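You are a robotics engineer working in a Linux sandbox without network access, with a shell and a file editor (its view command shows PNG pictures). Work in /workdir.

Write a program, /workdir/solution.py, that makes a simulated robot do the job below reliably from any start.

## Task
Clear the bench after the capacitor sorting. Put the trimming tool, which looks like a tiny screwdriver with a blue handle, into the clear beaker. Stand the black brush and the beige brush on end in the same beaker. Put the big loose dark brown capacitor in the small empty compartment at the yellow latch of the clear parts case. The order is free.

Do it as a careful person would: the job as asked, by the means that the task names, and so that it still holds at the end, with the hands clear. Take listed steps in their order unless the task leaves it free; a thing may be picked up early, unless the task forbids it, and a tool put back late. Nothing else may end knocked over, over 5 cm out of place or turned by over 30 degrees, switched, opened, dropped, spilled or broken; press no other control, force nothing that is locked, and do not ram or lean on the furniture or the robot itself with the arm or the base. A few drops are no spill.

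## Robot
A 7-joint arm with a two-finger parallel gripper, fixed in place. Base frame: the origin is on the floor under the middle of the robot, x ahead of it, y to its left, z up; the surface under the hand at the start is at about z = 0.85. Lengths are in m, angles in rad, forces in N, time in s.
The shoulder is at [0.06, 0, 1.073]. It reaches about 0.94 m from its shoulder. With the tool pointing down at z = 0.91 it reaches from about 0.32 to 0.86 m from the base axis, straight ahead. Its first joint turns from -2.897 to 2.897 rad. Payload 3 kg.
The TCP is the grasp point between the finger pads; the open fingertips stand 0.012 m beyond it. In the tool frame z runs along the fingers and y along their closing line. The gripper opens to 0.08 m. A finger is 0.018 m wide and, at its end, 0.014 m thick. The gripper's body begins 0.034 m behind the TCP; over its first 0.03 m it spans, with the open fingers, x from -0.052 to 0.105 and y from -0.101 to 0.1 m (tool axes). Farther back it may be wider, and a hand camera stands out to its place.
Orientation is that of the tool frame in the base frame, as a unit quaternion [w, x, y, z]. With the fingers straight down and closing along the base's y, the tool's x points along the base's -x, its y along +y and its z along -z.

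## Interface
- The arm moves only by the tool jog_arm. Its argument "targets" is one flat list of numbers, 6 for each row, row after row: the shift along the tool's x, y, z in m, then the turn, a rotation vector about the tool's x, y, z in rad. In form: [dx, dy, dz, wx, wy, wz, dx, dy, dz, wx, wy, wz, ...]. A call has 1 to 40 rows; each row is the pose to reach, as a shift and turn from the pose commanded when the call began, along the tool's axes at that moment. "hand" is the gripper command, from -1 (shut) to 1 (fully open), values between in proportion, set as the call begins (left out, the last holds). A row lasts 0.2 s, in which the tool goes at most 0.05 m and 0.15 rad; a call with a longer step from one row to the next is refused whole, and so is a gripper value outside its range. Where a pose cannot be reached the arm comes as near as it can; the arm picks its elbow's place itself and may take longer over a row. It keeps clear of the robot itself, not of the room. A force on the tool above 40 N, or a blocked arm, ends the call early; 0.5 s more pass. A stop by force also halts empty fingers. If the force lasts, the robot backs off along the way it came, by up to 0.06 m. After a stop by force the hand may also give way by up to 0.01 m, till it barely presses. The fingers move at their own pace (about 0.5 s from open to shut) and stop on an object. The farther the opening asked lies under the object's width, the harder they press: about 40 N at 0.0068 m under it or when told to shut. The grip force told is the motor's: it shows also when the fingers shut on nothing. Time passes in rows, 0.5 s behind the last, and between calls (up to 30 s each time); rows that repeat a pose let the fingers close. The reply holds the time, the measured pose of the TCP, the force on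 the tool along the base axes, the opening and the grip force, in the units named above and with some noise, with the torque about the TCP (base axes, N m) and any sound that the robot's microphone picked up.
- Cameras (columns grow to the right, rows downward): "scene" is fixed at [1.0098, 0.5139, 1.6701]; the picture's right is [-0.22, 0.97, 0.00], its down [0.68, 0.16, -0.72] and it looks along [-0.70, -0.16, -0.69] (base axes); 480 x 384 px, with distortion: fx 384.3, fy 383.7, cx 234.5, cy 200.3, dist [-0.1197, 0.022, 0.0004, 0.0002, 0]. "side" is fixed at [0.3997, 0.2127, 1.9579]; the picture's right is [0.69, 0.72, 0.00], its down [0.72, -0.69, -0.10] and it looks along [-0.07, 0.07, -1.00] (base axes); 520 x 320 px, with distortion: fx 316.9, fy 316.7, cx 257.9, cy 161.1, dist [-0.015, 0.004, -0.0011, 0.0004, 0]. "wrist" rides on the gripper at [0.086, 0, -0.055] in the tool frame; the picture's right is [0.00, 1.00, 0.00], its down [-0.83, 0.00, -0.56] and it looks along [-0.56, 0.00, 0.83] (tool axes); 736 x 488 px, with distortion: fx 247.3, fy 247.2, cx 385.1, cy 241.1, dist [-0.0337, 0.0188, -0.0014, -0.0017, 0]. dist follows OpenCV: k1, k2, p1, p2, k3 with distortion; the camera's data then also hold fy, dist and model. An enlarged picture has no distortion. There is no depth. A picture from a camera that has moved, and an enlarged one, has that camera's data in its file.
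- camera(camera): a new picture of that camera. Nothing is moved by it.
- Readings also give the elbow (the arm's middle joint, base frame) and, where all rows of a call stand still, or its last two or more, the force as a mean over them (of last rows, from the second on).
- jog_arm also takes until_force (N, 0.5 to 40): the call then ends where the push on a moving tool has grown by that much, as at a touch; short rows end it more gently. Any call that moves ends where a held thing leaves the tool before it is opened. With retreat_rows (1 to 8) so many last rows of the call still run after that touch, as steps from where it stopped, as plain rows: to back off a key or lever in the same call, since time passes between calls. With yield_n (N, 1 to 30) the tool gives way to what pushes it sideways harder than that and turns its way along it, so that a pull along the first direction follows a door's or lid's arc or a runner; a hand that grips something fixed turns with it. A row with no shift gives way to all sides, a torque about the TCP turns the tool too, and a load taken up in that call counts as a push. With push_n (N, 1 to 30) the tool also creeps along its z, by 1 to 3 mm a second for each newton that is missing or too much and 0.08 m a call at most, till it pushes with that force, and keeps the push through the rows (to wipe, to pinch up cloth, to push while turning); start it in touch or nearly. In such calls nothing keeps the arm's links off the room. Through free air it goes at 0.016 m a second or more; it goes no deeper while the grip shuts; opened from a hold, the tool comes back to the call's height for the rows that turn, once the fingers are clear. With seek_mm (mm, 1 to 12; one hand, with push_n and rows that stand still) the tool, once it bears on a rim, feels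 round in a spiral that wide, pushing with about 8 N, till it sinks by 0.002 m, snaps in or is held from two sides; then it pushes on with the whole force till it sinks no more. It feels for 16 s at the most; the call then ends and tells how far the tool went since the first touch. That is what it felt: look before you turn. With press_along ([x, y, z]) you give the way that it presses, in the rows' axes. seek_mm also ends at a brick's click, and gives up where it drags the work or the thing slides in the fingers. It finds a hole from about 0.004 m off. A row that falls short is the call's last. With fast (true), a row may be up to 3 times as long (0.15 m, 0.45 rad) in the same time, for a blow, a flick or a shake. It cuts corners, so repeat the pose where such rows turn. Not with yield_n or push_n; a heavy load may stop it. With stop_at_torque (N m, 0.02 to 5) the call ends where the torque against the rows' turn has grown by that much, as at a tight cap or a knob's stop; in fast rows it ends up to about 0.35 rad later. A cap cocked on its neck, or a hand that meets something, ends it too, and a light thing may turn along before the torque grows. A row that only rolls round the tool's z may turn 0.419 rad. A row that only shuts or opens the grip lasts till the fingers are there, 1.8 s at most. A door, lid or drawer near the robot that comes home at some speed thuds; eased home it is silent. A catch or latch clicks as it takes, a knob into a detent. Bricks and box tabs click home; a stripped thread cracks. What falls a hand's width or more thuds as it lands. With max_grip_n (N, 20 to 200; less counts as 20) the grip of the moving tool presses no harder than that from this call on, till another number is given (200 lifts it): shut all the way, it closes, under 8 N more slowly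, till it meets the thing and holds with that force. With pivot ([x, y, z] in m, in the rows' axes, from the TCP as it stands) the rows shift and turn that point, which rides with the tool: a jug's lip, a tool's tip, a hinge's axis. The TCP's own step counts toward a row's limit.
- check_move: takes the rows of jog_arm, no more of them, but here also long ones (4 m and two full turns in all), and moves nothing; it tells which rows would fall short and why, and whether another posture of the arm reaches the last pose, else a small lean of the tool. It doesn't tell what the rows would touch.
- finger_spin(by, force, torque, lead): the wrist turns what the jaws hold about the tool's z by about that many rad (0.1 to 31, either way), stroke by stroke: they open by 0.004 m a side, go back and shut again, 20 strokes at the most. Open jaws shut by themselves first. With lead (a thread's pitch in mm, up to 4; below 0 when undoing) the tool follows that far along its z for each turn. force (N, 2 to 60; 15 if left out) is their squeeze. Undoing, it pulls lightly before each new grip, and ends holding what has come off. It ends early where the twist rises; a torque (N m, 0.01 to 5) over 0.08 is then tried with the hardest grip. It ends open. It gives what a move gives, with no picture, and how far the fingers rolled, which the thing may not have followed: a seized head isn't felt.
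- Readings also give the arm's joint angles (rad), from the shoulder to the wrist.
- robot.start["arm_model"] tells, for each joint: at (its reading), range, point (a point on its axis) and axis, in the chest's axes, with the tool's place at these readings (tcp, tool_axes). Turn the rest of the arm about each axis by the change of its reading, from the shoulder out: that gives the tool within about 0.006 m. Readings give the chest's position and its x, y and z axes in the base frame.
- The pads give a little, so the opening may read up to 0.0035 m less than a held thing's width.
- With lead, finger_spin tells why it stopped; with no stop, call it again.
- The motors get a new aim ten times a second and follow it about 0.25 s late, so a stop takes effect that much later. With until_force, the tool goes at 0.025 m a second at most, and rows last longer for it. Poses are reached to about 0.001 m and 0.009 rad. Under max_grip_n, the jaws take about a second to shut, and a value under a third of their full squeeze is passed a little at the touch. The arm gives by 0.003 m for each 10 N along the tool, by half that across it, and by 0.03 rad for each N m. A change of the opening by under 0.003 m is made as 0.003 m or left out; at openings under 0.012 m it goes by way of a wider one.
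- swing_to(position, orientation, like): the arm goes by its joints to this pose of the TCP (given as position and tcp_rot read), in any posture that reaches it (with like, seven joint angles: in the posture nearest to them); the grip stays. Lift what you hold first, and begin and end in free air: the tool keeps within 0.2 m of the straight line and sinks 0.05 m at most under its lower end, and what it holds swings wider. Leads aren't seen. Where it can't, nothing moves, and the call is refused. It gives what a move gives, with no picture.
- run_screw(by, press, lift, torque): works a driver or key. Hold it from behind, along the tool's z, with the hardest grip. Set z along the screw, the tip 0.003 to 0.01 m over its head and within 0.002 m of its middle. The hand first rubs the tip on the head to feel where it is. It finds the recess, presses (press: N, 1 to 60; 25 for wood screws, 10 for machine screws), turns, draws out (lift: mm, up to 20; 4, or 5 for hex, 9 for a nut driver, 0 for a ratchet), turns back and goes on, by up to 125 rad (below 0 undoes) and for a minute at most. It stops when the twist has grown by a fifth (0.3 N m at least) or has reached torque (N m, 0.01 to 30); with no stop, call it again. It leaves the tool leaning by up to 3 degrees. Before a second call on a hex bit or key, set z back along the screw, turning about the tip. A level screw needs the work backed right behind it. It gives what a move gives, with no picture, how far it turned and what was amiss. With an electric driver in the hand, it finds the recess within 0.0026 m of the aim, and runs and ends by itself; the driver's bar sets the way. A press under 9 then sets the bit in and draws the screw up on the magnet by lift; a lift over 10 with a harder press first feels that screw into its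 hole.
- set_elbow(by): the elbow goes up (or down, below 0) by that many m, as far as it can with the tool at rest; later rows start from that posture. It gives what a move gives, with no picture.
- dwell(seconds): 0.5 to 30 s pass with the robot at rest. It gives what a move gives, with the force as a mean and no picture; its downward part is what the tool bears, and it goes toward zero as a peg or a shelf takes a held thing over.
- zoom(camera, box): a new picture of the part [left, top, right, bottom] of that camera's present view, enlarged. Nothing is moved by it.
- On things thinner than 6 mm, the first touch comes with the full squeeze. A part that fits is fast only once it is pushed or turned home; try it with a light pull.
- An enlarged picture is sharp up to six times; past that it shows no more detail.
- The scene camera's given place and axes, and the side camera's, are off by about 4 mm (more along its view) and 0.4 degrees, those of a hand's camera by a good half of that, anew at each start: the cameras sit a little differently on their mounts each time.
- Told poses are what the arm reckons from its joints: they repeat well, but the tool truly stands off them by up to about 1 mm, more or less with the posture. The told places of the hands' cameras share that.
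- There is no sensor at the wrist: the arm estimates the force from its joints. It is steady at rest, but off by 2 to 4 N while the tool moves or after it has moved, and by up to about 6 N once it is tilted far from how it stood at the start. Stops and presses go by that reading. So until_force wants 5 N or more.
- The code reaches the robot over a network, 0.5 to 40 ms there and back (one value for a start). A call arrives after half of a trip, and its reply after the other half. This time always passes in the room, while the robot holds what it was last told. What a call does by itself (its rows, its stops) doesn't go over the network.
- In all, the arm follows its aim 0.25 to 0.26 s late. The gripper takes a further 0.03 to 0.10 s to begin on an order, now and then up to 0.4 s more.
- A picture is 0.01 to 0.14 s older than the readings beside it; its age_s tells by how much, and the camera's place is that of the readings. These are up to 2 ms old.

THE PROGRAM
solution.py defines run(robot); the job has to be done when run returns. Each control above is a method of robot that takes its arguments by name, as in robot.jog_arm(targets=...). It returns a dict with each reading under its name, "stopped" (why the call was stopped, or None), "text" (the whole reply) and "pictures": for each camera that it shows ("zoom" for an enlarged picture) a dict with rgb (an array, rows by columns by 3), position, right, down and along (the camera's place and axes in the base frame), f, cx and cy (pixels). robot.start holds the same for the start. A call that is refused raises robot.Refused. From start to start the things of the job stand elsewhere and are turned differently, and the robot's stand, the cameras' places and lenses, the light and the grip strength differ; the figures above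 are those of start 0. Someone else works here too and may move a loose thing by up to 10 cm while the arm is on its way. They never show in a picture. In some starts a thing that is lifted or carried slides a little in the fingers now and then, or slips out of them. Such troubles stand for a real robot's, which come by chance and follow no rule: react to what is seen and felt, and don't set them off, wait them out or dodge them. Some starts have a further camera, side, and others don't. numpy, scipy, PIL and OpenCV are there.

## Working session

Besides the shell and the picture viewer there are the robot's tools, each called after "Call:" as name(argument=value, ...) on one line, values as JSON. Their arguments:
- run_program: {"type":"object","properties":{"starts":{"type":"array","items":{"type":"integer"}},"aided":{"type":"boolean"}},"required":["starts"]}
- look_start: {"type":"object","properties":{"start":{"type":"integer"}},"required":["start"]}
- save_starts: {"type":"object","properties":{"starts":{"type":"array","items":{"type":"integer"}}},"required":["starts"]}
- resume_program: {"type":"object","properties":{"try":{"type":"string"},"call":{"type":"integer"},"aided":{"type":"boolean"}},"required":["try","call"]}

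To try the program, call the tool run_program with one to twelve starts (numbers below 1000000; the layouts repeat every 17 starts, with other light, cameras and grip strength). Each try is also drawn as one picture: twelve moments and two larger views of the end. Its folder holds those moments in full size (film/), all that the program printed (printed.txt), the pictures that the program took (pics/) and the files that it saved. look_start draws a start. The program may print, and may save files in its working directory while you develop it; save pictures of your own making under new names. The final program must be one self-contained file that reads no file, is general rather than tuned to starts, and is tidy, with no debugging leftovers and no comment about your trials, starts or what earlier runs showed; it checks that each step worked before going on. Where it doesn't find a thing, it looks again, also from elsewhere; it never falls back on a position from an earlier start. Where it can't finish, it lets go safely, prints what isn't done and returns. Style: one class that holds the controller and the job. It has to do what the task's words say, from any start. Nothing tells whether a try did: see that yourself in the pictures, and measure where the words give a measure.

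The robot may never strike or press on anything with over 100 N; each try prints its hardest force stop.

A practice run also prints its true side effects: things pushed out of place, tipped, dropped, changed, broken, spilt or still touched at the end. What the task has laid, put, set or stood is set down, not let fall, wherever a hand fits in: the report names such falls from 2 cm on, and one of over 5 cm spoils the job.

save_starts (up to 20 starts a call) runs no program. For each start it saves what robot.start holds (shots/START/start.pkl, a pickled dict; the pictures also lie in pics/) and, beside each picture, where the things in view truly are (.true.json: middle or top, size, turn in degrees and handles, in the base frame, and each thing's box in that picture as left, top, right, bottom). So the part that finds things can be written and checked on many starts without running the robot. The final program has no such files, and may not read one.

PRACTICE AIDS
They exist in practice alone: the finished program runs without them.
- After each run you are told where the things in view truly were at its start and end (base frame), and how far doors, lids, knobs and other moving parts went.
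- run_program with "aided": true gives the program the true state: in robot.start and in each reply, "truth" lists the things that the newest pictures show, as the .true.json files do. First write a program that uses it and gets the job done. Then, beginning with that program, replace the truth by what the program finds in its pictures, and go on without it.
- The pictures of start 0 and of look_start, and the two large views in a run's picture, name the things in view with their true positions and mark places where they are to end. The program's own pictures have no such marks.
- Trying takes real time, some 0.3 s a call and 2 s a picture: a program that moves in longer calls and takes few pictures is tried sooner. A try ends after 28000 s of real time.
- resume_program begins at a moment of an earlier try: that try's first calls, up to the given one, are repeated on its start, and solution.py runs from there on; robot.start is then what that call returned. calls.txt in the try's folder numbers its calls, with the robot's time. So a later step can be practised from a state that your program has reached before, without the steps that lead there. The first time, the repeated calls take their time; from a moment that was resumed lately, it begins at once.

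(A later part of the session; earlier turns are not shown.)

Call:
run_program(starts=[48,49,50,51,52,53,54,55,56,57,58,59], aided=true)

```text
start 48: the program ran to its end; ended at 214 s after 135 calls; force stops 0; side effects: none; picture: runs/011_start48/film.png
truly, at the start (base frame, m): trimming tool middle [0.142, 0.528, 0.854], turned 1.0 degrees; lab beaker middle [0.345, 0.248, 0.897], turned 127.0 degrees; board brush middle [0.258, 0.458, 0.855], turned 171.0 degrees; flux brush middle [0.514, 0.198, 0.855], turned -12.0 degrees; 4700 microfarad radial capacitor middle [0.045, 0.556, 0.859], turned 101.0 degrees; empty latch compartment top [0.445, 0.713, 0.852], turned -60.0 degrees
truly, at the end (base frame, m): trimming tool middle [0.345, 0.252, 0.884], turned 98.0 degrees; lab beaker middle [0.345, 0.248, 0.897], turned 127.0 degrees; board brush middle [0.35, 0.254, 0.915], turned 7.0 degrees; flux brush middle [0.352, 0.268, 0.918], turned -2.0 degrees; 4700 microfarad radial capacitor middle [0.441, 0.72, 0.861], turned 117.0 degrees; empty latch compartment top [0.445, 0.713, 0.852], turned -60.0 degrees; case latch middle [0.404, 0.689, 0.907], slid to 0.0 (shut 0.012, open 0.0); film capacitor middle [0.353, 0.682, 0.861], turned 168.0 degrees; film capacitor middle [0.384, 0.662, 0.861], turned -135.0 degrees; film capacitor middle [0.363, 0.654, 0.861], turned -64.0 degrees; film capacitor middle [0.367, 0.691, 0.854], turned -47.0 degrees; film capacitor middle [0.387, 0.67, 0.854], turned -149.0 degrees; film capacitor middle [0.348, 0.67, 0.854], turned 77.0 degrees; film capacitor middle [0.377, 0.705, 0.854], turned 131.0 degrees; film capacitor middle [0.384, 0.633, 0.861], turned -165.0 degrees; film capacitor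 middle [0.346, 0.711, 0.854], turned 130.0 degrees
truly, parts that move: alcohol pump dish slides from 0 (shut) to 7 (open) mm: -0 at the start, -0 to -0 on the way, -0 at the end; case latch slides from 12 (shut) to 0 (open) mm: 0 at the start, 0 to 0 on the way, 0 at the end
Putting away the trimming tool.
Putting away the black brush.
Putting away the beige brush.
Putting away the capacitor.
The bench is cleared.

start 49: the program ran to its end; ended at 242 s after 143 calls; force stops 0; side effects: none; picture: runs/011_start49/film.png
truly, at the start (base frame, m): trimming tool middle [0.288, 0.463, 0.854], turned 65.0 degrees; lab beaker middle [0.483, 0.101, 0.897], turned 96.0 degrees; board brush middle [0.122, 0.461, 0.855], turned -144.0 degrees; flux brush middle [0.579, 0.091, 0.855], turned -130.0 degrees; 4700 microfarad radial capacitor middle [0.218, 0.626, 0.859], turned 97.0 degrees; empty latch compartment top [0.48, 0.677, 0.852], turned -60.0 degrees; 680 microfarad radial capacitor middle [0.43, 0.485, 0.856], turned 166.0 degrees; 680 microfarad radial capacitor middle [0.459, 0.492, 0.859], turned 139.0 degrees; 680 microfarad radial capacitor middle [0.466, 0.502, 0.86], turned 141.0 degrees; 680 microfarad radial capacitor middle [0.495, 0.48, 0.856], turned -105.0 degrees; 680 microfarad radial capacitor middle [0.43, 0.505, 0.858], turned 143.0 degrees; 680 microfarad radial capacitor middle [0.443, 0.513, 0.856], turned 142.0 degrees; 680 microfarad radial capacitor middle [0.487, 0.495, 0.856], turned -97.0 degrees; 680 microfarad radial capacitor middle [0.461, 0.515, 0.86], turned 173.0 degrees; stock sheet middle [0.693, 0.367, 0.85], its own corners [[0.511, 0.381, 0.851], [0.74, 0.192, 0.85], [0.874, 0.354, 0.851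], [0.645, 0.543, 0.85]], 100% lying open; 680 microfarad radial capacitor middle [0.418, 0.502, 0.856], turned -50.0 degrees
truly, at the end (base frame, m): trimming tool middle [0.481, 0.117, 0.894], turned -75.0 degrees; lab beaker middle [0.483, 0.101, 0.897], turned 96.0 degrees; board brush middle [0.49, 0.113, 0.917], turned 74.0 degrees; flux brush middle [0.493, 0.098, 0.915], turned 23.0 degrees; 4700 microfarad radial capacitor middle [0.474, 0.682, 0.861], turned 120.0 degrees; empty latch compartment top [0.48, 0.677, 0.852], turned -60.0 degrees; case latch middle [0.44, 0.654, 0.907], slid to 0.0 (shut 0.012, open 0.0); film capacitor middle [0.389, 0.646, 0.861], turned 168.0 degrees; 22 microfarad axial capacitor middle [0.421, 0.727, 0.874], turned -42.0 degrees; film capacitor middle [0.419, 0.627, 0.861], turned -135.0 degrees; 47 microfarad 25 volt radial capacitor middle [0.435, 0.704, 0.864], turned -47.0 degrees; film capacitor middle [0.413, 0.67, 0.854], turned 131.0 degrees; film capacitor middle [0.402, 0.655, 0.854], turned -48.0 degrees; film capacitor middle [0.399, 0.619, 0.861], turned -64.0 degrees; 470 microfarad 25 volt radial capacitor middle [0.423, 0.723, 0.866], turned -131.0 degrees; bead capacitor middle [0.448, 0.71, 0.864], turned -12.0 degrees
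truly, parts that move: alcohol pump dish slides from 0 (shut) to 7 (open) mm: -0 at the start, -0 to -0 on the way, -0 at the end; case latch slides from 12 (shut) to 0 (open) mm: 0 at the start, 0 to 0 on the way, 0 at the end; fan switch slides from 0 (shut) to 14 (open) mm: 0 at the start, 0 to 0 on the way, 0 at the end
Putting away the trimming tool.
Putting away the black brush.
Putting away the beige brush.
Trouble: it is no longer under the hand.
Putting away the beige brush.
Putting away the capacitor.
The bench is cleared.

start 50: the program ran to its end; ended at 302 s after 196 calls; force stops 0; side effects: none; picture: runs/011_start50/film.png
truly, at the start (base frame, m): trimming tool middle [-0.012, 0.501, 0.854], turned 157.0 degrees; lab beaker middle [0.522, 0.198, 0.897], turned 62.0 degrees; board brush middle [0.171, 0.443, 0.855], turned -168.0 degrees; flux brush middle [0.216, 0.306, 0.855], turned 159.0 degrees; 4700 microfarad radial capacitor middle [0.09, 0.589, 0.859], turned -82.0 degrees; empty latch compartment top [0.409, 0.678, 0.852], turned -60.0 degrees; 1000 microfarad axial capacitor middle [0.122, 0.691, 0.857], turned 18.0 degrees; 1000 microfarad axial capacitor middle [0.165, 0.684, 0.857], turned 31.0 degrees; 1000 microfarad axial capacitor middle [0.15, 0.696, 0.858], turned 31.0 degrees
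truly, at the end (base frame, m): trimming tool middle [0.519, 0.199, 0.883], turned -113.0 degrees; lab beaker middle [0.521, 0.198, 0.897], turned 61.0 degrees; board brush middle [0.532, 0.203, 0.916], turned 72.0 degrees; flux brush middle [0.515, 0.212, 0.916], turned 54.0 degrees; 4700 microfarad radial capacitor middle [0.408, 0.679, 0.861], turned -59.0 degrees; empty latch compartment top [0.409, 0.678, 0.852], turned -60.0 degrees; stock sheet middle [0.622, 0.367, 0.85], its own corners [[0.441, 0.381, 0.851], [0.67, 0.192, 0.85], [0.803, 0.354, 0.851], [0.574, 0.543, 0.85]], 100% lying open; board jig middle [0.785, 0.121, 0.861], turned -45.0 degrees; 12 volt circuit board middle [0.785, 0.121, 0.879], turned -45.0 degrees; used fume filter middle [0.857, 0.193, 0.936], turned -45.0 degrees; 680 microfarad radial capacitor middle [0.424, 0.48, 0.856], turned -105.0 degrees; fan switch middle [0.883, 0.229, 0.998], slid to 0.0 (shut 0.0, open 0.014); 680 microfarad radial capacitor middle [0.388, 0.492, 0.859], turned 139.0 degrees; 680 microfarad radial capacitor middle [0.395, 0.502, 0.86], turned 141.0 degrees; 680 microfarad radial capacitor middle [0.359, 0.485, 0.856], turned 166.0 degrees; 680 microfarad radial capacitor middle [0.416, 0.495, 0.856], turned -97.0 degrees
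truly, parts that move: alcohol pump dish slides from 0 (shut) to 7 (open) mm: -0 at the start, -0 to -0 on the way, -0 at the end; fan switch slides from 0 (shut) to 14 (open) mm: 0 at the start, 0 to 0 on the way, 0 at the end; case latch slides from 12 (shut) to 0 (open) mm: 0 at the start, 0 to 0 on the way, 0 at the end
Putting away the trimming tool.
Putting away the black brush.
Putting away the beige brush.
Trouble: it slipped from the fingers.
Putting away the beige brush.
Trouble: it slipped from the fingers.
Putting away the beige brush.
Trouble: it slipped from the fingers.
Putting away the capacitor.
Putting away the beige brush.
The bench is cleared.

start 51: the program ran to its end; ended at 298 s after 221 calls; force stops 0; side effects: none; picture: runs/011_start51/film.png
truly, at the start (base frame, m): trimming tool middle [0.047, 0.546, 0.854], turned 73.0 degrees; lab beaker middle [0.488, 0.281, 0.897], turned -23.0 degrees; board brush middle [0.256, 0.564, 0.855], turned -160.0 degrees; flux brush middle [0.501, 0.119, 0.855], turned -55.0 degrees; 4700 microfarad radial capacitor middle [0.132, 0.61, 0.859], turned -118.0 degrees; empty latch compartment top [0.445, 0.713, 0.852], turned -60.0 degrees
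truly, at the end (base frame, m): trimming tool middle [0.493, 0.279, 0.884], turned -95.0 degrees; lab beaker middle [0.489, 0.281, 0.897], turned -22.0 degrees; board brush middle [0.491, 0.286, 0.916], turned 26.0 degrees; flux brush middle [0.504, 0.273, 0.917], turned 30.0 degrees; 4700 microfarad radial capacitor middle [0.442, 0.721, 0.861], turned -59.0 degrees; empty latch compartment top [0.445, 0.713, 0.852], turned -60.0 degrees; case latch middle [0.405, 0.689, 0.907], slid to 0.0 (shut 0.012, open 0.0); film capacitor middle [0.354, 0.681, 0.861], turned 168.0 degrees; film capacitor middle [0.384, 0.662, 0.861], turned -135.0 degrees; film capacitor middle [0.363, 0.654, 0.861], turned -64.0 degrees; film capacitor middle [0.367, 0.691, 0.854], turned -48.0 degrees; film capacitor middle [0.388, 0.67, 0.854], turned -149.0 degrees; film capacitor middle [0.348, 0.67, 0.854], turned 77.0 degrees; film capacitor middle [0.384, 0.633, 0.861], turned -165.0 degrees; film capacitor middle [0.377, 0.705, 0.854], turned 131.0 degrees; film capacitor middle [0.402, 0.684, 0.855], turned 121.0 degrees
truly, parts that move: alcohol pump dish slides from 0 (shut) to 7 (open) mm: -0 at the start, -0 to -0 on the way, -0 at the end; case latch slides from 12 (shut) to 0 (open) mm: 0 at the start, 0 to 0 on the way, 0 at the end; fan switch slides from 0 (shut) to 14 (open) mm: 0 at the start, 0 to 0 on the way, 0 at the end
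Putting away the trimming tool.
Putting away the black brush.
Trouble: it slipped from the fingers.
Putting away the black brush.
Putting away the beige brush.
Trouble: it slipped from the fingers.
Putting away the beige brush.
Putting away the capacitor.
The bench is cleared.

start 52: the program ran to its end; ended at 242 s after 145 calls; force stops 0; side effects: none; picture: runs/011_start52/film.png
truly, at the start (base frame, m): trimming tool middle [0.15, 0.445, 0.854], turned -22.0 degrees; lab beaker middle [0.417, 0.214, 0.897], turned -130.0 degrees; board brush middle [0.326, 0.424, 0.855], turned -131.0 degrees; flux brush middle [0.271, 0.302, 0.855], turned -83.0 degrees; 4700 microfarad radial capacitor middle [0.145, 0.611, 0.859], turned 139.0 degrees; empty latch compartment top [0.445, 0.713, 0.852], turned -60.0 degrees
truly, at the end (base frame, m): trimming tool middle [0.407, 0.227, 0.894], turned -25.0 degrees; lab beaker middle [0.417, 0.214, 0.897], turned -130.0 degrees; board brush middle [0.419, 0.22, 0.914], turned 96.0 degrees; flux brush middle [0.411, 0.212, 0.92], turned 27.0 degrees; 4700 microfarad radial capacitor middle [0.441, 0.718, 0.861], turned 122.0 degrees; empty latch compartment top [0.445, 0.713, 0.852], turned -60.0 degrees; case latch middle [0.405, 0.689, 0.907], slid to 0.0 (shut 0.012, open 0.0); film capacitor middle [0.354, 0.681, 0.861], turned 168.0 degrees; film capacitor middle [0.384, 0.662, 0.861], turned -135.0 degrees; film capacitor middle [0.363, 0.654, 0.861], turned -64.0 degrees; film capacitor middle [0.367, 0.691, 0.854], turned -48.0 degrees; film capacitor middle [0.388, 0.67, 0.854], turned -149.0 degrees; film capacitor middle [0.348, 0.67, 0.854], turned 77.0 degrees; film capacitor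 middle [0.377, 0.705, 0.854], turned 131.0 degrees; film capacitor middle [0.384, 0.633, 0.861], turned -165.0 degrees; film capacitor middle [0.402, 0.684, 0.855], turned 121.0 degrees
truly, parts that move: alcohol pump dish slides from 0 (shut) to 7 (open) mm: -0 at the start, -0 to -0 on the way, -0 at the end; case latch slides from 12 (shut) to 0 (open) mm: 0 at the start, 0 to 0 on the way, 0 at the end
Putting away the trimming tool.
Putting away the black brush.
Trouble: it is no longer under the hand.
Putting away the black brush.
Putting away the beige brush.
Putting away the capacitor.
The bench is cleared.

start 53: the program ran to its end; ended at 214 s after 132 calls; force stops 0; side effects: none; picture: runs/011_start53/film.png
truly, at the start (base frame, m): trimming tool middle [0.224, 0.518, 0.854], turned -82.0 degrees; lab beaker middle [0.292, 0.31, 0.897], turned 109.0 degrees; board brush middle [0.166, 0.578, 0.855], turned -137.0 degrees; flux brush middle [0.419, 0.271, 0.855], turned 13.0 degrees; 4700 microfarad radial capacitor middle [0.097, 0.597, 0.859], turned 132.0 degrees; empty latch compartment top [0.409, 0.678, 0.852], turned -60.0 degrees; 680 microfarad radial capacitor middle [0.347, 0.503, 0.856], turned -50.0 degrees; 680 microfarad radial capacitor middle [0.359, 0.505, 0.858], turned 143.0 degrees; 680 microfarad radial capacitor middle [0.359, 0.485, 0.856], turned 166.0 degrees; 680 microfarad radial capacitor middle [0.352, 0.52, 0.856], turned -37.0 degrees; 680 microfarad radial capacitor middle [0.372, 0.513, 0.856], turned 142.0 degrees; 680 microfarad radial capacitor middle [0.388, 0.492, 0.859], turned 139.0 degrees; 680 microfarad radial capacitor middle [0.358, 0.53, 0.856], turned -89.0 degrees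; 680 microfarad radial capacitor middle [0.395, 0.502, 0.86], turned 141.0 degrees; case latch middle [0.369, 0.654, 0.907], slid to 0.0 (shut 0.012, open 0.0); 680 microfarad radial capacitor middle [0.37, 0.53, 0.86], turned -89.0 degrees
truly, at the end (base frame, m): trimming tool middle [0.275, 0.323, 0.895], turned -24.0 degrees; lab beaker middle [0.292, 0.31, 0.897], turned 109.0 degrees; board brush middle [0.286, 0.324, 0.918], turned 128.0 degrees; flux brush middle [0.274, 0.308, 0.918], turned 135.0 degrees; 4700 microfarad radial capacitor middle [0.404, 0.687, 0.861], turned 120.0 degrees; empty latch compartment top [0.409, 0.678, 0.852], turned -60.0 degrees; case latch middle [0.369, 0.654, 0.907], slid to 0.0 (shut 0.012, open 0.0); 22 microfarad axial capacitor middle [0.35, 0.727, 0.874], turned -42.0 degrees; 47 microfarad 25 volt radial capacitor middle [0.364, 0.704, 0.864], turned -47.0 degrees; 470 microfarad 25 volt radial capacitor middle [0.352, 0.723, 0.866], turned -131.0 degrees; bead capacitor middle [0.377, 0.71, 0.864], turned -12.0 degrees; film capacitor middle [0.318, 0.646, 0.861], turned 168.0 degrees; 22 microfarad radial capacitor middle [0.384, 0.727, 0.869], turned 12.0 degrees; film capacitor middle [0.342, 0.67, 0.854], turned 131.0 degrees; film capacitor middle [0.348, 0.627, 0.861], turned -135.0 degrees; 22 microfarad radial capacitor middle [0.362, 0.73, 0.866], turned -57.0 degrees
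truly, parts that move: case latch slides from 12 (shut) to 0 (open) mm: 0 at the start, 0 to 0 on the way, 0 at the end; alcohol pump dish slides from 0 (shut) to 7 (open) mm: -0 at the start, -0 to -0 on the way, -0 at the end; fan switch slides from 0 (shut) to 14 (open) mm: 0 at the start, 0 to 0 on the way, 0 at the end
Putting away the trimming tool.
Putting away the black brush.
Trouble: the fingers did not close on it.
Putting away the black brush.
Putting away the beige brush.
Putting away the capacitor.
The bench is cleared.

start 54: the program ran to its end; ended at 222 s after 135 calls; force stops 0; side effects: none; picture: runs/011_start54/film.png
truly, at the start (base frame, m): trimming tool middle [-0.03, 0.576, 0.854], turned 166.0 degrees; lab beaker middle [0.24, 0.274, 0.897], turned 118.0 degrees; board brush middle [0.097, 0.442, 0.855], turned -180.0 degrees; flux brush middle [0.32, 0.352, 0.855], turned -25.0 degrees; 4700 microfarad radial capacitor middle [0.073, 0.664, 0.859], turned -64.0 degrees; empty latch compartment top [0.374, 0.713, 0.852], turned -60.0 degrees; 680 microfarad radial capacitor middle [0.312, 0.538, 0.856], turned -50.0 degrees; 680 microfarad radial capacitor middle [0.317, 0.555, 0.856], turned -37.0 degrees; 680 microfarad radial capacitor middle [0.324, 0.521, 0.856], turned 166.0 degrees; 680 microfarad radial capacitor middle [0.324, 0.541, 0.858], turned 143.0 degrees; 680 microfarad radial capacitor middle [0.337, 0.548, 0.856], turned 142.0 degrees; 680 microfarad radial capacitor middle [0.323, 0.565, 0.856], turned -89.0 degrees; 680 microfarad radial capacitor middle [0.353, 0.527, 0.859], turned 139.0 degrees; 680 microfarad radial capacitor middle [0.335, 0.565, 0.86], turned -89.0 degrees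; 680 microfarad radial capacitor middle [0.36, 0.537, 0.86], turned 141.0 degrees; 680 microfarad radial capacitor middle [0.348, 0.559, 0.859], turned -89.0 degrees
truly, at the end (base frame, m): trimming tool middle [0.232, 0.268, 0.885], turned -45.0 degrees; lab beaker middle [0.238, 0.274, 0.897], turned 117.0 degrees; board brush middle [0.231, 0.274, 0.914], turned -158.0 degrees; flux brush middle [0.233, 0.258, 0.918], turned -176.0 degrees; 4700 microfarad radial capacitor middle [0.369, 0.721, 0.861], turned -59.0 degrees; empty latch compartment top [0.374, 0.713, 0.852], turned -60.0 degrees; case latch middle [0.334, 0.689, 0.907], slid to 0.0 (shut 0.012, open 0.0); 22 microfarad axial capacitor middle [0.315, 0.763, 0.874], turned -42.0 degrees; 47 microfarad 25 volt radial capacitor middle [0.329, 0.74, 0.864], turned -47.0 degrees; film capacitor middle [0.283, 0.681, 0.861], turned 168.0 degrees; 470 microfarad 25 volt radial capacitor middle [0.317, 0.759, 0.866], turned -131.0 degrees; bead capacitor middle [0.342, 0.745, 0.864], turned -12.0 degrees; film capacitor middle [0.313, 0.662, 0.861], turned -135.0 degrees; film capacitor middle [0.307, 0.705, 0.854], turned 131.0 degrees; 22 microfarad radial capacitor middle [0.349, 0.762, 0.869], turned 12.0 degrees; film capacitor middle [0.296, 0.691, 0.854], turned -48.0 degrees
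truly, parts that move: fan switch slides from 0 (shut) to 14 (open) mm: 0 at the start, 0 to 0 on the way, 0 at the end; alcohol pump dish slides from 0 (shut) to 7 (open) mm: -0 at the start, -0 to -0 on the way, -0 at the end; case latch slides from 12 (shut) to 0 (open) mm: 0 at the start, 0 to 0 on the way, 0 at the end
Putting away the trimming tool.
Putting away the black brush.
Putting away the beige brush.
Trouble: the hand met something on its way down.
Putting away the beige brush.
Putting away the capacitor.
The bench is cleared.

start 55: the program ran to its end; ended at 182 s after 110 calls; force stops 0; side effects: none; picture: runs/011_start55/film.png
truly, at the start (base frame, m): trimming tool middle [0.162, 0.525, 0.854], turned 20.0 degrees; lab beaker middle [0.418, 0.221, 0.897], turned -115.0 degrees; board brush middle [0.231, 0.4, 0.855], turned -147.0 degrees; flux brush middle [0.489, 0.302, 0.855], turned 113.0 degrees; 4700 microfarad radial capacitor middle [0.07, 0.551, 0.859], turned 102.0 degrees; empty latch compartment top [0.445, 0.713, 0.852], turned -60.0 degrees; 680 microfarad radial capacitor middle [0.382, 0.538, 0.856], turned -50.0 degrees; 680 microfarad radial capacitor middle [0.395, 0.521, 0.856], turned 166.0 degrees; 680 microfarad radial capacitor middle [0.394, 0.541, 0.858], turned 143.0 degrees; 680 microfarad radial capacitor middle [0.388, 0.555, 0.856], turned -37.0 degrees; 680 microfarad radial capacitor middle [0.423, 0.527, 0.859], turned 139.0 degrees; 680 microfarad radial capacitor middle [0.408, 0.548, 0.856], turned 142.0 degrees; 680 microfarad radial capacitor middle [0.394, 0.565, 0.856], turned -89.0 degrees
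truly, at the end (base frame, m): trimming tool middle [0.42, 0.223, 0.884], turned -27.0 degrees; lab beaker middle [0.418, 0.221, 0.897], turned -115.0 degrees; board brush middle [0.423, 0.228, 0.914], turned 101.0 degrees; flux brush middle [0.411, 0.223, 0.917], turned 88.0 degrees; 4700 microfarad radial capacitor middle [0.443, 0.723, 0.861], turned 119.0 degrees; empty latch compartment top [0.445, 0.713, 0.852], turned -60.0 degrees; case latch middle [0.404, 0.689, 0.907], slid to 0.0 (shut 0.012, open 0.0); film capacitor middle [0.353, 0.682, 0.861], turned 168.0 degrees; film capacitor middle [0.384, 0.662, 0.861], turned -135.0 degrees; film capacitor middle [0.363, 0.654, 0.861], turned -64.0 degrees; film capacitor middle [0.367, 0.691, 0.854], turned -47.0 degrees; film capacitor middle [0.387, 0.67, 0.854], turned -149.0 degrees; film capacitor middle [0.384, 0.633, 0.861], turned -165.0 degrees; film capacitor middle [0.401, 0.684, 0.855], turned 121.0 degrees; film capacitor middle [0.377, 0.705, 0.854], turned 131.0 degrees; film capacitor middle [0.348, 0.67, 0.854], turned 77.0 degrees
truly, parts that move: alcohol pump dish slides from 0 (shut) to 7 (open) mm: -0 at the start, -0 to -0 on the way, -0 at the end; case latch slides from 12 (shut) to 0 (open) mm: 0 at the start, 0 to 0 on the way, 0 at the end
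Trouble: the arm fell short of its aim.
Putting away the trimming tool.
Putting away the black brush.
Putting away the beige brush.
Putting away the capacitor.
The bench is cleared.

start 56: the program ran to its end; ended at 279 s after 194 calls; force stops 0; side effects: none; picture: runs/011_start56/film.png
truly, at the start (base frame, m): trimming tool middle [0.15, 0.525, 0.854], turned 150.0 degrees; lab beaker middle [0.335, 0.27, 0.897], turned -152.0 degrees; board brush middle [0.232, 0.43, 0.855], turned -148.0 degrees; flux brush middle [0.487, 0.29, 0.855], turned 24.0 degrees; 4700 microfarad radial capacitor middle [0.135, 0.624, 0.859], turned 78.0 degrees; empty latch compartment top [0.445, 0.713, 0.852], turned -60.0 degrees; 680 microfarad radial capacitor middle [0.395, 0.521, 0.856], turned 166.0 degrees; 680 microfarad radial capacitor middle [0.424, 0.527, 0.859], turned 139.0 degrees; 680 microfarad radial capacitor middle [0.395, 0.541, 0.858], turned 143.0 degrees
truly, at the end (base frame, m): trimming tool middle [0.317, 0.274, 0.894], turned -1.0 degrees; lab beaker middle [0.335, 0.27, 0.897], turned -152.0 degrees; board brush middle [0.331, 0.258, 0.916], turned -160.0 degrees; flux brush middle [0.325, 0.279, 0.917], turned 128.0 degrees; 4700 microfarad radial capacitor middle [0.437, 0.72, 0.861], turned 119.0 degrees; empty latch compartment top [0.444, 0.712, 0.852], turned -60.0 degrees; 680 microfarad radial capacitor middle [0.395, 0.521, 0.856], turned 166.0 degrees; 680 microfarad radial capacitor middle [0.424, 0.527, 0.859], turned 139.0 degrees; 680 microfarad radial capacitor middle [0.395, 0.541, 0.858], turned 143.0 degrees; 680 microfarad radial capacitor middle [0.43, 0.537, 0.86], turned 141.0 degrees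; 680 microfarad radial capacitor middle [0.382, 0.538, 0.856], turned -50.0 degrees; 680 microfarad radial capacitor middle [0.408, 0.548, 0.856], turned 142.0 degrees; 680 microfarad radial capacitor middle [0.46, 0.516, 0.856], turned -105.0 degrees; 680 microfarad radial capacitor middle [0.388, 0.555, 0.856], turned -37.0 degrees; 680 microfarad radial capacitor middle [0.426, 0.551, 0.86], turned 173.0 degrees; 680 microfarad radial capacitor middle [0.452, 0.53, 0.856], turned -97.0 degrees
truly, parts that move: alcohol pump dish slides from 0 (shut) to 7 (open) mm: -0 at the start, -0 to -0 on the way, -0 at the end; case latch slides from 12 (shut) to 0 (open) mm: 0 at the start, 0 to 0 on the way, 0 at the end
Putting away the trimming tool.
Putting away the black brush.
Trouble: it slipped from the fingers.
Putting away the black brush.
Trouble: it slipped from the fingers.
Putting away the black brush.
Trouble: it is no longer under the hand.
Putting away the beige brush.
Putting away the capacitor.
Putting away the black brush.
The bench is cleared.

start 57: the program ran to its end; ended at 315 s after 214 calls; force stops 0; side effects: none; picture: runs/011_start57/film.png
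truly, at the start (base frame, m): trimming tool middle [0.276, 0.415, 0.854], turned -160.0 degrees; lab beaker middle [0.375, 0.234, 0.897], turned -128.0 degrees; board brush middle [0.095, 0.456, 0.855], turned -50.0 degrees; flux brush middle [0.46, 0.188, 0.855], turned 61.0 degrees; 4700 microfarad radial capacitor middle [0.178, 0.601, 0.859], turned -160.0 degrees; empty latch compartment top [0.48, 0.677, 0.852], turned -60.0 degrees; 680 microfarad radial capacitor middle [0.43, 0.485, 0.856], turned 166.0 degrees; 680 microfarad radial capacitor middle [0.459, 0.492, 0.859], turned 139.0 degrees
truly, at the end (base frame, m): trimming tool middle [0.358, 0.24, 0.894], turned -18.0 degrees; lab beaker middle [0.375, 0.234, 0.897], turned -128.0 degrees; board brush middle [0.367, 0.246, 0.917], turned 123.0 degrees; flux brush middle [0.367, 0.228, 0.915], turned 177.0 degrees; 4700 microfarad radial capacitor middle [0.476, 0.687, 0.861], turned 122.0 degrees; empty latch compartment top [0.48, 0.677, 0.852], turned -60.0 degrees; 680 microfarad radial capacitor middle [0.43, 0.485, 0.856], turned 166.0 degrees; 680 microfarad radial capacitor middle [0.459, 0.492, 0.859], turned 139.0 degrees; 680 microfarad radial capacitor middle [0.43, 0.505, 0.858], turned 143.0 degrees; 680 microfarad radial capacitor middle [0.466, 0.502, 0.86], turned 141.0 degrees; 680 microfarad radial capacitor middle [0.418, 0.502, 0.856], turned -50.0 degrees; 680 microfarad radial capacitor middle [0.443, 0.513, 0.856], turned 142.0 degrees; 680 microfarad radial capacitor middle [0.495, 0.48, 0.856], turned -105.0 degrees; 680 microfarad radial capacitor middle [0.461, 0.515, 0.86], turned 173.0 degrees; 680 microfarad radial capacitor middle [0.423, 0.52, 0.856], turned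 -37.0 degrees; 680 microfarad radial capacitor middle [0.487, 0.495, 0.856], turned -97.0 degrees
truly, parts that move: alcohol pump dish slides from 0 (shut) to 7 (open) mm: -0 at the start, -0 to -0 on the way, -0 at the end; case latch slides from 12 (shut) to 0 (open) mm: 0 at the start, 0 to 0 on the way, 0 at the end; fan switch slides from 0 (shut) to 14 (open) mm: 0 at the start, 0 to 0 on the way, 0 at the end
Putting away the trimming tool.
Putting away the black brush.
Putting away the beige brush.
Trouble: the fingers did not close on it.
Putting away the beige brush.
Trouble: it slipped from the fingers.
Putting away the beige brush.
Trouble: it slipped from the fingers.
Putting away the capacitor.
Putting away the beige brush.
Trouble: it slipped from the fingers.
Putting away the beige brush.
The bench is cleared.

start 58: the program ran to its end; ended at 238 s after 149 calls; force stops 0; side effects: none; picture: runs/011_start58/film.png
truly, at the start (base frame, m): trimming tool middle [0.462, 0.329, 0.854], turned 83.0 degrees; lab beaker middle [0.511, -0.226, 0.897], turned -81.0 degrees; board brush middle [0.36, 0.257, 0.855], turned 45.0 degrees; flux brush middle [0.504, -0.046, 0.855], turned -174.0 degrees; 4700 microfarad radial capacitor middle [0.394, 0.364, 0.859], turned 141.0 degrees; empty latch compartment top [0.768, 0.189, 0.852], turned -105.0 degrees; 680 microfarad radial capacitor middle [0.601, 0.11, 0.856], turned -95.0 degrees; 680 microfarad radial capacitor middle [0.617, 0.118, 0.856], turned -82.0 degrees; 680 microfarad radial capacitor middle [0.597, 0.089, 0.856], turned 121.0 degrees; 680 microfarad radial capacitor middle [0.611, 0.103, 0.858], turned 98.0 degrees; 680 microfarad radial capacitor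 middle [0.628, 0.121, 0.856], turned -134.0 degrees; 680 microfarad radial capacitor middle [0.626, 0.099, 0.856], turned 97.0 degrees; 680 microfarad radial capacitor middle [0.622, 0.073, 0.859], turned 94.0 degrees; 680 microfarad radial capacitor middle [0.636, 0.112, 0.86], turned -134.0 degrees; 680 microfarad radial capacitor middle [0.634, 0.075, 0.86], turned 96.0 degrees; 680 microfarad radial capacitor middle [0.641, 0.099, 0.859], turned -134.0 degrees
truly, at the end (base frame, m): trimming tool middle [0.521, -0.214, 0.894], turned -115.0 degrees; lab beaker middle [0.511, -0.226, 0.897], turned -81.0 degrees; board brush middle [0.518, -0.226, 0.914], turned 16.0 degrees; flux brush middle [0.506, -0.223, 0.919], turned -59.0 degrees; 4700 microfarad radial capacitor middle [0.773, 0.198, 0.861], turned 63.0 degrees; empty latch compartment top [0.768, 0.189, 0.852], turned -105.0 degrees; case latch middle [0.724, 0.201, 0.907], slid to 0.0 (shut 0.012, open 0.0); 22 microfarad axial capacitor middle [0.762, 0.266, 0.874], turned -87.0 degrees; 47 microfarad 25 volt radial capacitor middle [0.755, 0.241, 0.864], turned -92.0 degrees; 470 microfarad 25 volt radial capacitor middle [0.761, 0.262, 0.866], turned -176.0 degrees; bead capacitor middle [0.769, 0.235, 0.864], turned -57.0 degrees; 22 microfarad radial capacitor middle [0.786, 0.242, 0.869], turned -33.0 degrees; film capacitor middle [0.682, 0.232, 0.861], turned 123.0 degrees; film capacitor middle [0.715, 0.232, 0.854], turned 86.0 degrees; 22 microfarad radial capacitor middle [0.772, 0.26, 0.866], turned -102.0 degrees; 470 microfarad 25 volt radial capacitor middle [0.766, 0.251, 0.86], turned 6.0 degrees
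truly, parts that move: fan switch slides from 0 (shut) to 14 (open) mm: 0 at the start, 0 to 0 on the way, 0 at the end; case latch slides from 12 (shut) to 0 (open) mm: 0 at the start, 0 to 0 on the way, 0 at the end; alcohol pump dish slides from 0 (shut) to 7 (open) mm: -0 at the start, -0 to -0 on the way, -0 at the end
Putting away the trimming tool.
Putting away the black brush.
Putting away the beige brush.
Putting away the capacitor.
The bench is cleared.

start 59: the program ran to its end; ended at 619 s after 540 calls; force stops 0; side effects: none; picture: runs/011_start59/film.png
truly, at the start (base frame, m): trimming tool middle [0.064, 0.502, 0.854], turned 131.0 degrees; lab beaker middle [0.43, 0.387, 0.897], turned 130.0 degrees; board brush middle [0.234, 0.41, 0.855], turned 7.0 degrees; flux brush middle [0.419, 0.208, 0.855], turned -95.0 degrees; 4700 microfarad radial capacitor middle [0.075, 0.592, 0.859], turned -119.0 degrees; empty latch compartment top [0.445, 0.713, 0.852], turned -60.0 degrees; stock sheet middle [0.657, 0.402, 0.85], its own corners [[0.476, 0.416, 0.851], [0.705, 0.227, 0.85], [0.839, 0.389, 0.851], [0.61, 0.578, 0.85]], 100% lying open
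truly, at the end (base frame, m): trimming tool middle [0.428, 0.407, 0.894], turned -102.0 degrees; lab beaker middle [0.43, 0.387, 0.897], turned 130.0 degrees; board brush middle [0.541, 0.284, 0.855], turned -21.0 degrees; flux brush middle [0.427, 0.399, 0.918], turned 99.0 degrees; 4700 microfarad radial capacitor middle [0.445, 0.717, 0.861], turned -59.0 degrees; empty latch compartment top [0.445, 0.713, 0.852], turned -60.0 degrees; 680 microfarad radial capacitor middle [0.424, 0.527, 0.859], turned 139.0 degrees; 680 microfarad radial capacitor middle [0.395, 0.521, 0.856], turned 166.0 degrees; 680 microfarad radial capacitor middle [0.43, 0.537, 0.86], turned 141.0 degrees; 680 microfarad radial capacitor middle [0.46, 0.516, 0.856], turned -105.0 degrees; 680 microfarad radial capacitor middle [0.395, 0.541, 0.858], turned 143.0 degrees; 680 microfarad radial capacitor middle [0.408, 0.548, 0.856], turned 142.0 degrees; 680 microfarad radial capacitor middle [0.452, 0.53, 0.856], turned -97.0 degrees; 680 microfarad radial capacitor middle [0.426, 0.551, 0.86], turned 173.0 degrees; 680 microfarad radial capacitor middle [0.382, 0.538, 0.856], turned -50.0 degrees; 680 microfarad radial capacitor middle [0.475, 0.54, 0.856], turned -73.0 degrees
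truly, parts that move: alcohol pump dish slides from 0 (shut) to 7 (open) mm: -0 at the start, -0 to -0 on the way, -0 at the end; case latch slides from 12 (shut) to 0 (open) mm: 0 at the start, 0 to 0 on the way, 0 at the end; fan switch slides from 0 (shut) to 14 (open) mm: 0 at the start, 0 to 0 on the way, 0 at the end
Putting away the trimming tool.
Putting away the black brush.
Trouble: it sits askew in the fingers.
Putting away the black brush.
Trouble: it cannot be taken the right way.
Putting away the black brush.
Trouble: it cannot be taken the right way.
Putting away the beige brush.
Putting away the capacitor.
Putting away the black brush.
Trouble: it cannot be taken the right way.
Putting away the black brush.
Trouble: it cannot be taken the right way.
Putting away the black brush.
Trouble: it cannot be taken the right way.
Not put away: black brush
```

```bash
cd /workdir; grep -vE "confirm|spot |absent" runs/011_start59/log.txt | cut -c1-210 | sed -n '8,75p'
```

```text
 31    50  grip 0.028 0.1 [1.2, 0.3, 0.1]
 35    54 GRASP trimming tool (True,) ([0.167, 0.507, 0.866, 5.773, 0.7], -0.013, 0.033, 0.03)
 40    63  sink [0.167, 0.507, 0.866, 5.77, 0.7] short 0.3 q [1.0, 0.5, 0.6, 2.1, -0.9, 1.3, -0.5] F [-0.7, 0.8, 0.2]
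 41    64  grip 0.012 22.2 [-1.3, 0.9, 0.5]
 42    66  place [(4.85, -0.58, 16.2, 38), (3.95, -0.58, 16.2, 39), (5.45, -0.58, 16.2, 39), (4.55, -0.58, 16.2, 40)] [0.0, -2.0, -1.0]
 46    71    inhand err mm [-0.4, 1.5, 0.7] true tilt 73 yaw -83.0 est 73 -81 w 0.012 z 1.055
 46    71  gauge 0.82 [[-2.5, 0.4], [-2.9, 0.8]]
 48    78  sink [0.431, 0.386, 0.943, 4.85, -0.576] short -0.3 q [0.4, 0.1, 0.3, 2.4, 1.0, 0.5, -1.8] F [-0.5, 0.3, -1.0]
 49    79  grip 0.019 0.1 [-0.6, 0.0, -1.0]
 57    90  standing trimming tool 0.53 err [3.0, 4.0, 1.0] lean 2 true tilt 80
 60    94 GRASP black brush (True,) ([0.263, 0.414, 0.866, 3.268, 0.42], 0.0445, 0.03, 0.79)
 65   104  sink [0.263, 0.414, 0.866, 3.275, 0.42] short 0.1 q [0.5, 0.3, 0.5, 2.3, 0.3, 0.9, 0.7] F [-1.4, 1.9, 0.6]
 66   105  grip 0.009 22.2 [-0.5, 1.4, 0.0]
 67   107  place [(4.85, -0.98, 2.0, 6), (5.45, -0.98, 2.0, 6), (5.15, -0.98, 2.0, 6), (4.55, -0.98, 2.0, 6)] [0.0, -6.0, 6.0]
 71   113    inhand err mm [-60.5, 1.6, -26.5] true tilt 58 yaw 99.0 est 59 98 w 0.009 z 1.06
 71   113  gauge 0.57 [[-17.4, -6.4], [-17.7, -5.8]]
 71   113 TROUBLE put_away RuntimeError('it sits askew in the fingers') [0.431, 0.383, 1.06, 4.85, -0.604] [0.6, -0.1, 0.1, 2.4, 0.8, 0.7, -1.6]
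 71   113 LAY DOWN
 76   130  sink [0.507, 0.294, 0.869, 2.788, 0.418] short -0.3 q [0.3, 0.4, 0.2, 2.1, 0.3, 1.0, 0.7] F [-0.7, 0.7, -1.1]
 77   131  grip 0.025 0.1 [-1.6, 0.4, -0.7]
 79   134  grip 0.033 0.1 [-3.0, 1.0, -0.8]
 86   142  standing trimming tool 0.49 err [4.0, 8.0, 1.0] lean 6 true tilt 80
 90   148 GRASP black brush (True,) None
 91   148 GRASP black brush (False,) ([0.53, 0.285, 0.863, 5.93, 0.0], 0.0, 0.03, 0.07)
 96   157  sink [0.528, 0.286, 0.863, 5.928, 0.0] short 0.4 q [0.4, 0.3, 0.1, 2.2, -0.1, 0.6, -2.2] F [-0.3, 0.7, 0.9]
 97   158  grip 0.009 22.1 [-0.1, 0.7, 1.0]
 98   159 LAY DOWN
 99   159    short: row 9, 10, 11 (row 9: joint 2, 7 at its end (1 is at the shoulder); short by 0.002 m and 0.681 rad; another posture of the arm reaches the last pose)
100   159    short: row 10, 11, 12 (row 10: joint 2, 7 at its end (1 is at the shoulder); short by 0.002 m and 0.855 rad; another posture of the arm reaches the last pose)
101   159    short: row 9, 10, 11 (row 9: joint 2, 7 at its end (1 is at the shoulder); short by 0.002 m and 0.733 rad; another posture of the arm reaches the last pose)
102   159    short: row 9, 10, 11 (row 9: joint 2, 7 at its end (1 is at the shoulder); short by 0.002 m and 0.716 rad; another posture of the arm reaches the last pose)
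103   159    short: row 10, 11, 12 (row 10: joint 2, 7 at its end (1 is at the shoulder); short by 0.002 m and 0.89 rad; another posture of the arm reaches the last pose)
104   159    short: row 8, 9, 10, 11 (row 8: joint 2, 7 at its end (1 is at the shoulder); short by 0.004 m and 1.047 rad; another posture of the arm reaches the last pose)
105   159    short: row 10, 11, 12 (row 10: joint 2, 7 at its end (1 is at the shoulder); short by 0.002 m and 0.855 rad; another posture of the arm reaches the last pose)
106   159    short: row 9, 10, 11 (row 9: joint 2, 7 at its end (1 is at the shoulder); short by 0.002 m and 0.663 rad; another posture of the arm reaches the last pose)
107   159    short: row 9, 10, 11 (row 9: joint 7 at its end (1 is at the shoulder); short by 0.001 m and 0.716 rad; another posture of the arm reaches the last pose)
108   159    short: row 10, 11, 12 (row 10: joint 2, 7 at its end (1 is at the shoulder); short by 0.002 m and 0.89 rad; another posture of the arm reaches the last pose)
109   159    short: row 8, 9, 10, 11 (row 8: joint 2, 7 at its end (1 is at the shoulder); short by 0.004 m and 1.065 rad; another posture of the arm reaches the last pose)
110   159    short: row 10, 11, 12 (row 10: joint 2, 7 at its end (1 is at the shoulder); short by 0.002 m and 0.873 rad; another posture of the arm reaches the last pose)
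111   159    short: row 9, 10, 11, 12 (row 9: joint 7 at its end (1 is at the shoulder); short by 0.001 m and 0.768 rad; another posture of the arm reaches the last pose)
112   159    short: row 10, 11, 12 (row 10: joint 7 at its end (1 is at the shoulder); short by 0.001 m and 0.942 rad; another posture of the arm reaches the last pose)
113   159    short: row 9, 10, 11 (row 9: joint 2, 7 at its end (1 is at the shoulder); short by 0.002 m and 0.646 rad; another posture of the arm reaches the last pose)
115   159    short: row 10, 11, 12 (row 10: joint 2, 7 at its end (1 is at the shoulder); short by 0.005 m and 1.222 rad; another posture of the arm reaches the last pose)
119   174  sink [0.528, 0.286, 0.863, 5.928, 0.0] short 0.3 q [0.4, 0.3, 0.1, 2.2, -0.1, 0.6, -2.2] F [-1.3, 1.3, -0.1]
120   175  grip 0.025 0.1 [-1.2, 1.4, 0.0]
123   178 GRASP black brush (True,) None
124   178 GRASP black brush (False,) ([0.531, 0.286, 0.863, 5.929, 0.0], 0.0, 0.03, 0.07)
129   186  sink [0.528, 0.287, 0.863, 5.928, 0.0] short 0.1 q [0.4, 0.3, 0.1, 2.2, -0.1, 0.6, -2.2] F [-2.1, -0.3, 1.6]
130   187  grip 0.009 21.8 [-2.0, 0.3, 1.4]
131   188 TROUBLE put_away RuntimeError('it cannot be taken the right way') [0.528, 0.287, 0.894, 5.932, -0.003] [0.4, 0.3, 0.1, 2.2, -0.0, 0.6, -2.2]
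131   188 LAY DOWN
132   188    short: row 9, 10, 11 (row 9: joint 2, 7 at its end (1 is at the shoulder); short by 0.002 m and 0.681 rad; another posture of the arm reaches the last pose)
133   188    short: row 10, 11, 12 (row 10: joint 2, 7 at its end (1 is at the shoulder); short by 0.002 m and 0.855 rad; another posture of the arm reaches the last pose)
134   188    short: row 9, 10, 11 (row 9: joint 7 at its end (1 is at the shoulder); short by 0.001 m and 0.733 rad; another posture of the arm reaches the last pose)
135   188    short: row 9, 10, 11 (row 9: joint 2, 7 at its end (1 is at the shoulder); short by 0.001 m and 0.716 rad; another posture of the arm reaches the last pose)
136   188    short: row 10, 11, 12 (row 10: joint 2, 7 at its end (1 is at the shoulder); short by 0.002 m and 0.89 rad; another posture of the arm reaches the last pose)
137   188    short: row 8, 9, 10, 11 (row 8: joint 2, 7 at its end (1 is at the shoulder); short by 0.004 m and 1.047 rad; another posture of the arm reaches the last pose)
138   188    short: row 10, 11, 12 (row 10: joint 2, 7 at its end (1 is at the shoulder); short by 0.003 m and 0.838 rad; another posture of the arm reaches the last pose)
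139   188    short: row 9, 10, 11 (row 9: joint 2, 7 at its end (1 is at the shoulder); short by 0.003 m and 0.646 rad; another posture of the arm reaches the last pose)
140   188    short: row 9, 10, 11 (row 9: joint 7 at its end (1 is at the shoulder); short by 0.001 m and 0.716 rad; another posture of the arm reaches the last pose)
141   188    short: row 10, 11, 12 (row 10: joint 2, 7 at its end (1 is at the shoulder); short by 0.002 m and 0.89 rad; another posture of the arm reaches the last pose)
142   188    short: row 8, 9, 10, 11 (row 8: joint 2, 7 at its end (1 is at the shoulder); short by 0.003 m and 1.065 rad; another posture of the arm reaches the last pose)
143   188    short: row 10, 11, 12 (row 10: joint 2, 7 at its end (1 is at the shoulder); short by 0.003 m and 0.873 rad; another posture of the arm reaches the last pose)
144   188    short: row 9, 10, 11, 12 (row 9: joint 7 at its end (1 is at the shoulder); short by 0.001 m and 0.768 rad; another posture of the arm reaches the last pose)
145   188    short: row 10, 11, 12 (row 10: joint 7 at its end (1 is at the shoulder); short by 0.002 m and 0.942 rad; another posture of the arm reaches the last pose)
146   188    short: row 9, 10, 11 (row 9: joint 2, 7 at its end (1 is at the shoulder); short by 0.002 m and 0.646 rad; another posture of the arm reaches the last pose)
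148   188    short: row 10, 11, 12 (row 10: joint 2, 7 at its end (1 is at the shoulder); short by 0.005 m and 1.222 rad; another posture of the arm reaches the last pose)
152   202  sink [0.528, 0.287, 0.863, 5.928, 0.0] short 0.2 q [0.4, 0.3, 0.1, 2.2, -0.1, 0.6, -2.2] F [-0.5, 1.0, 1.4]
```

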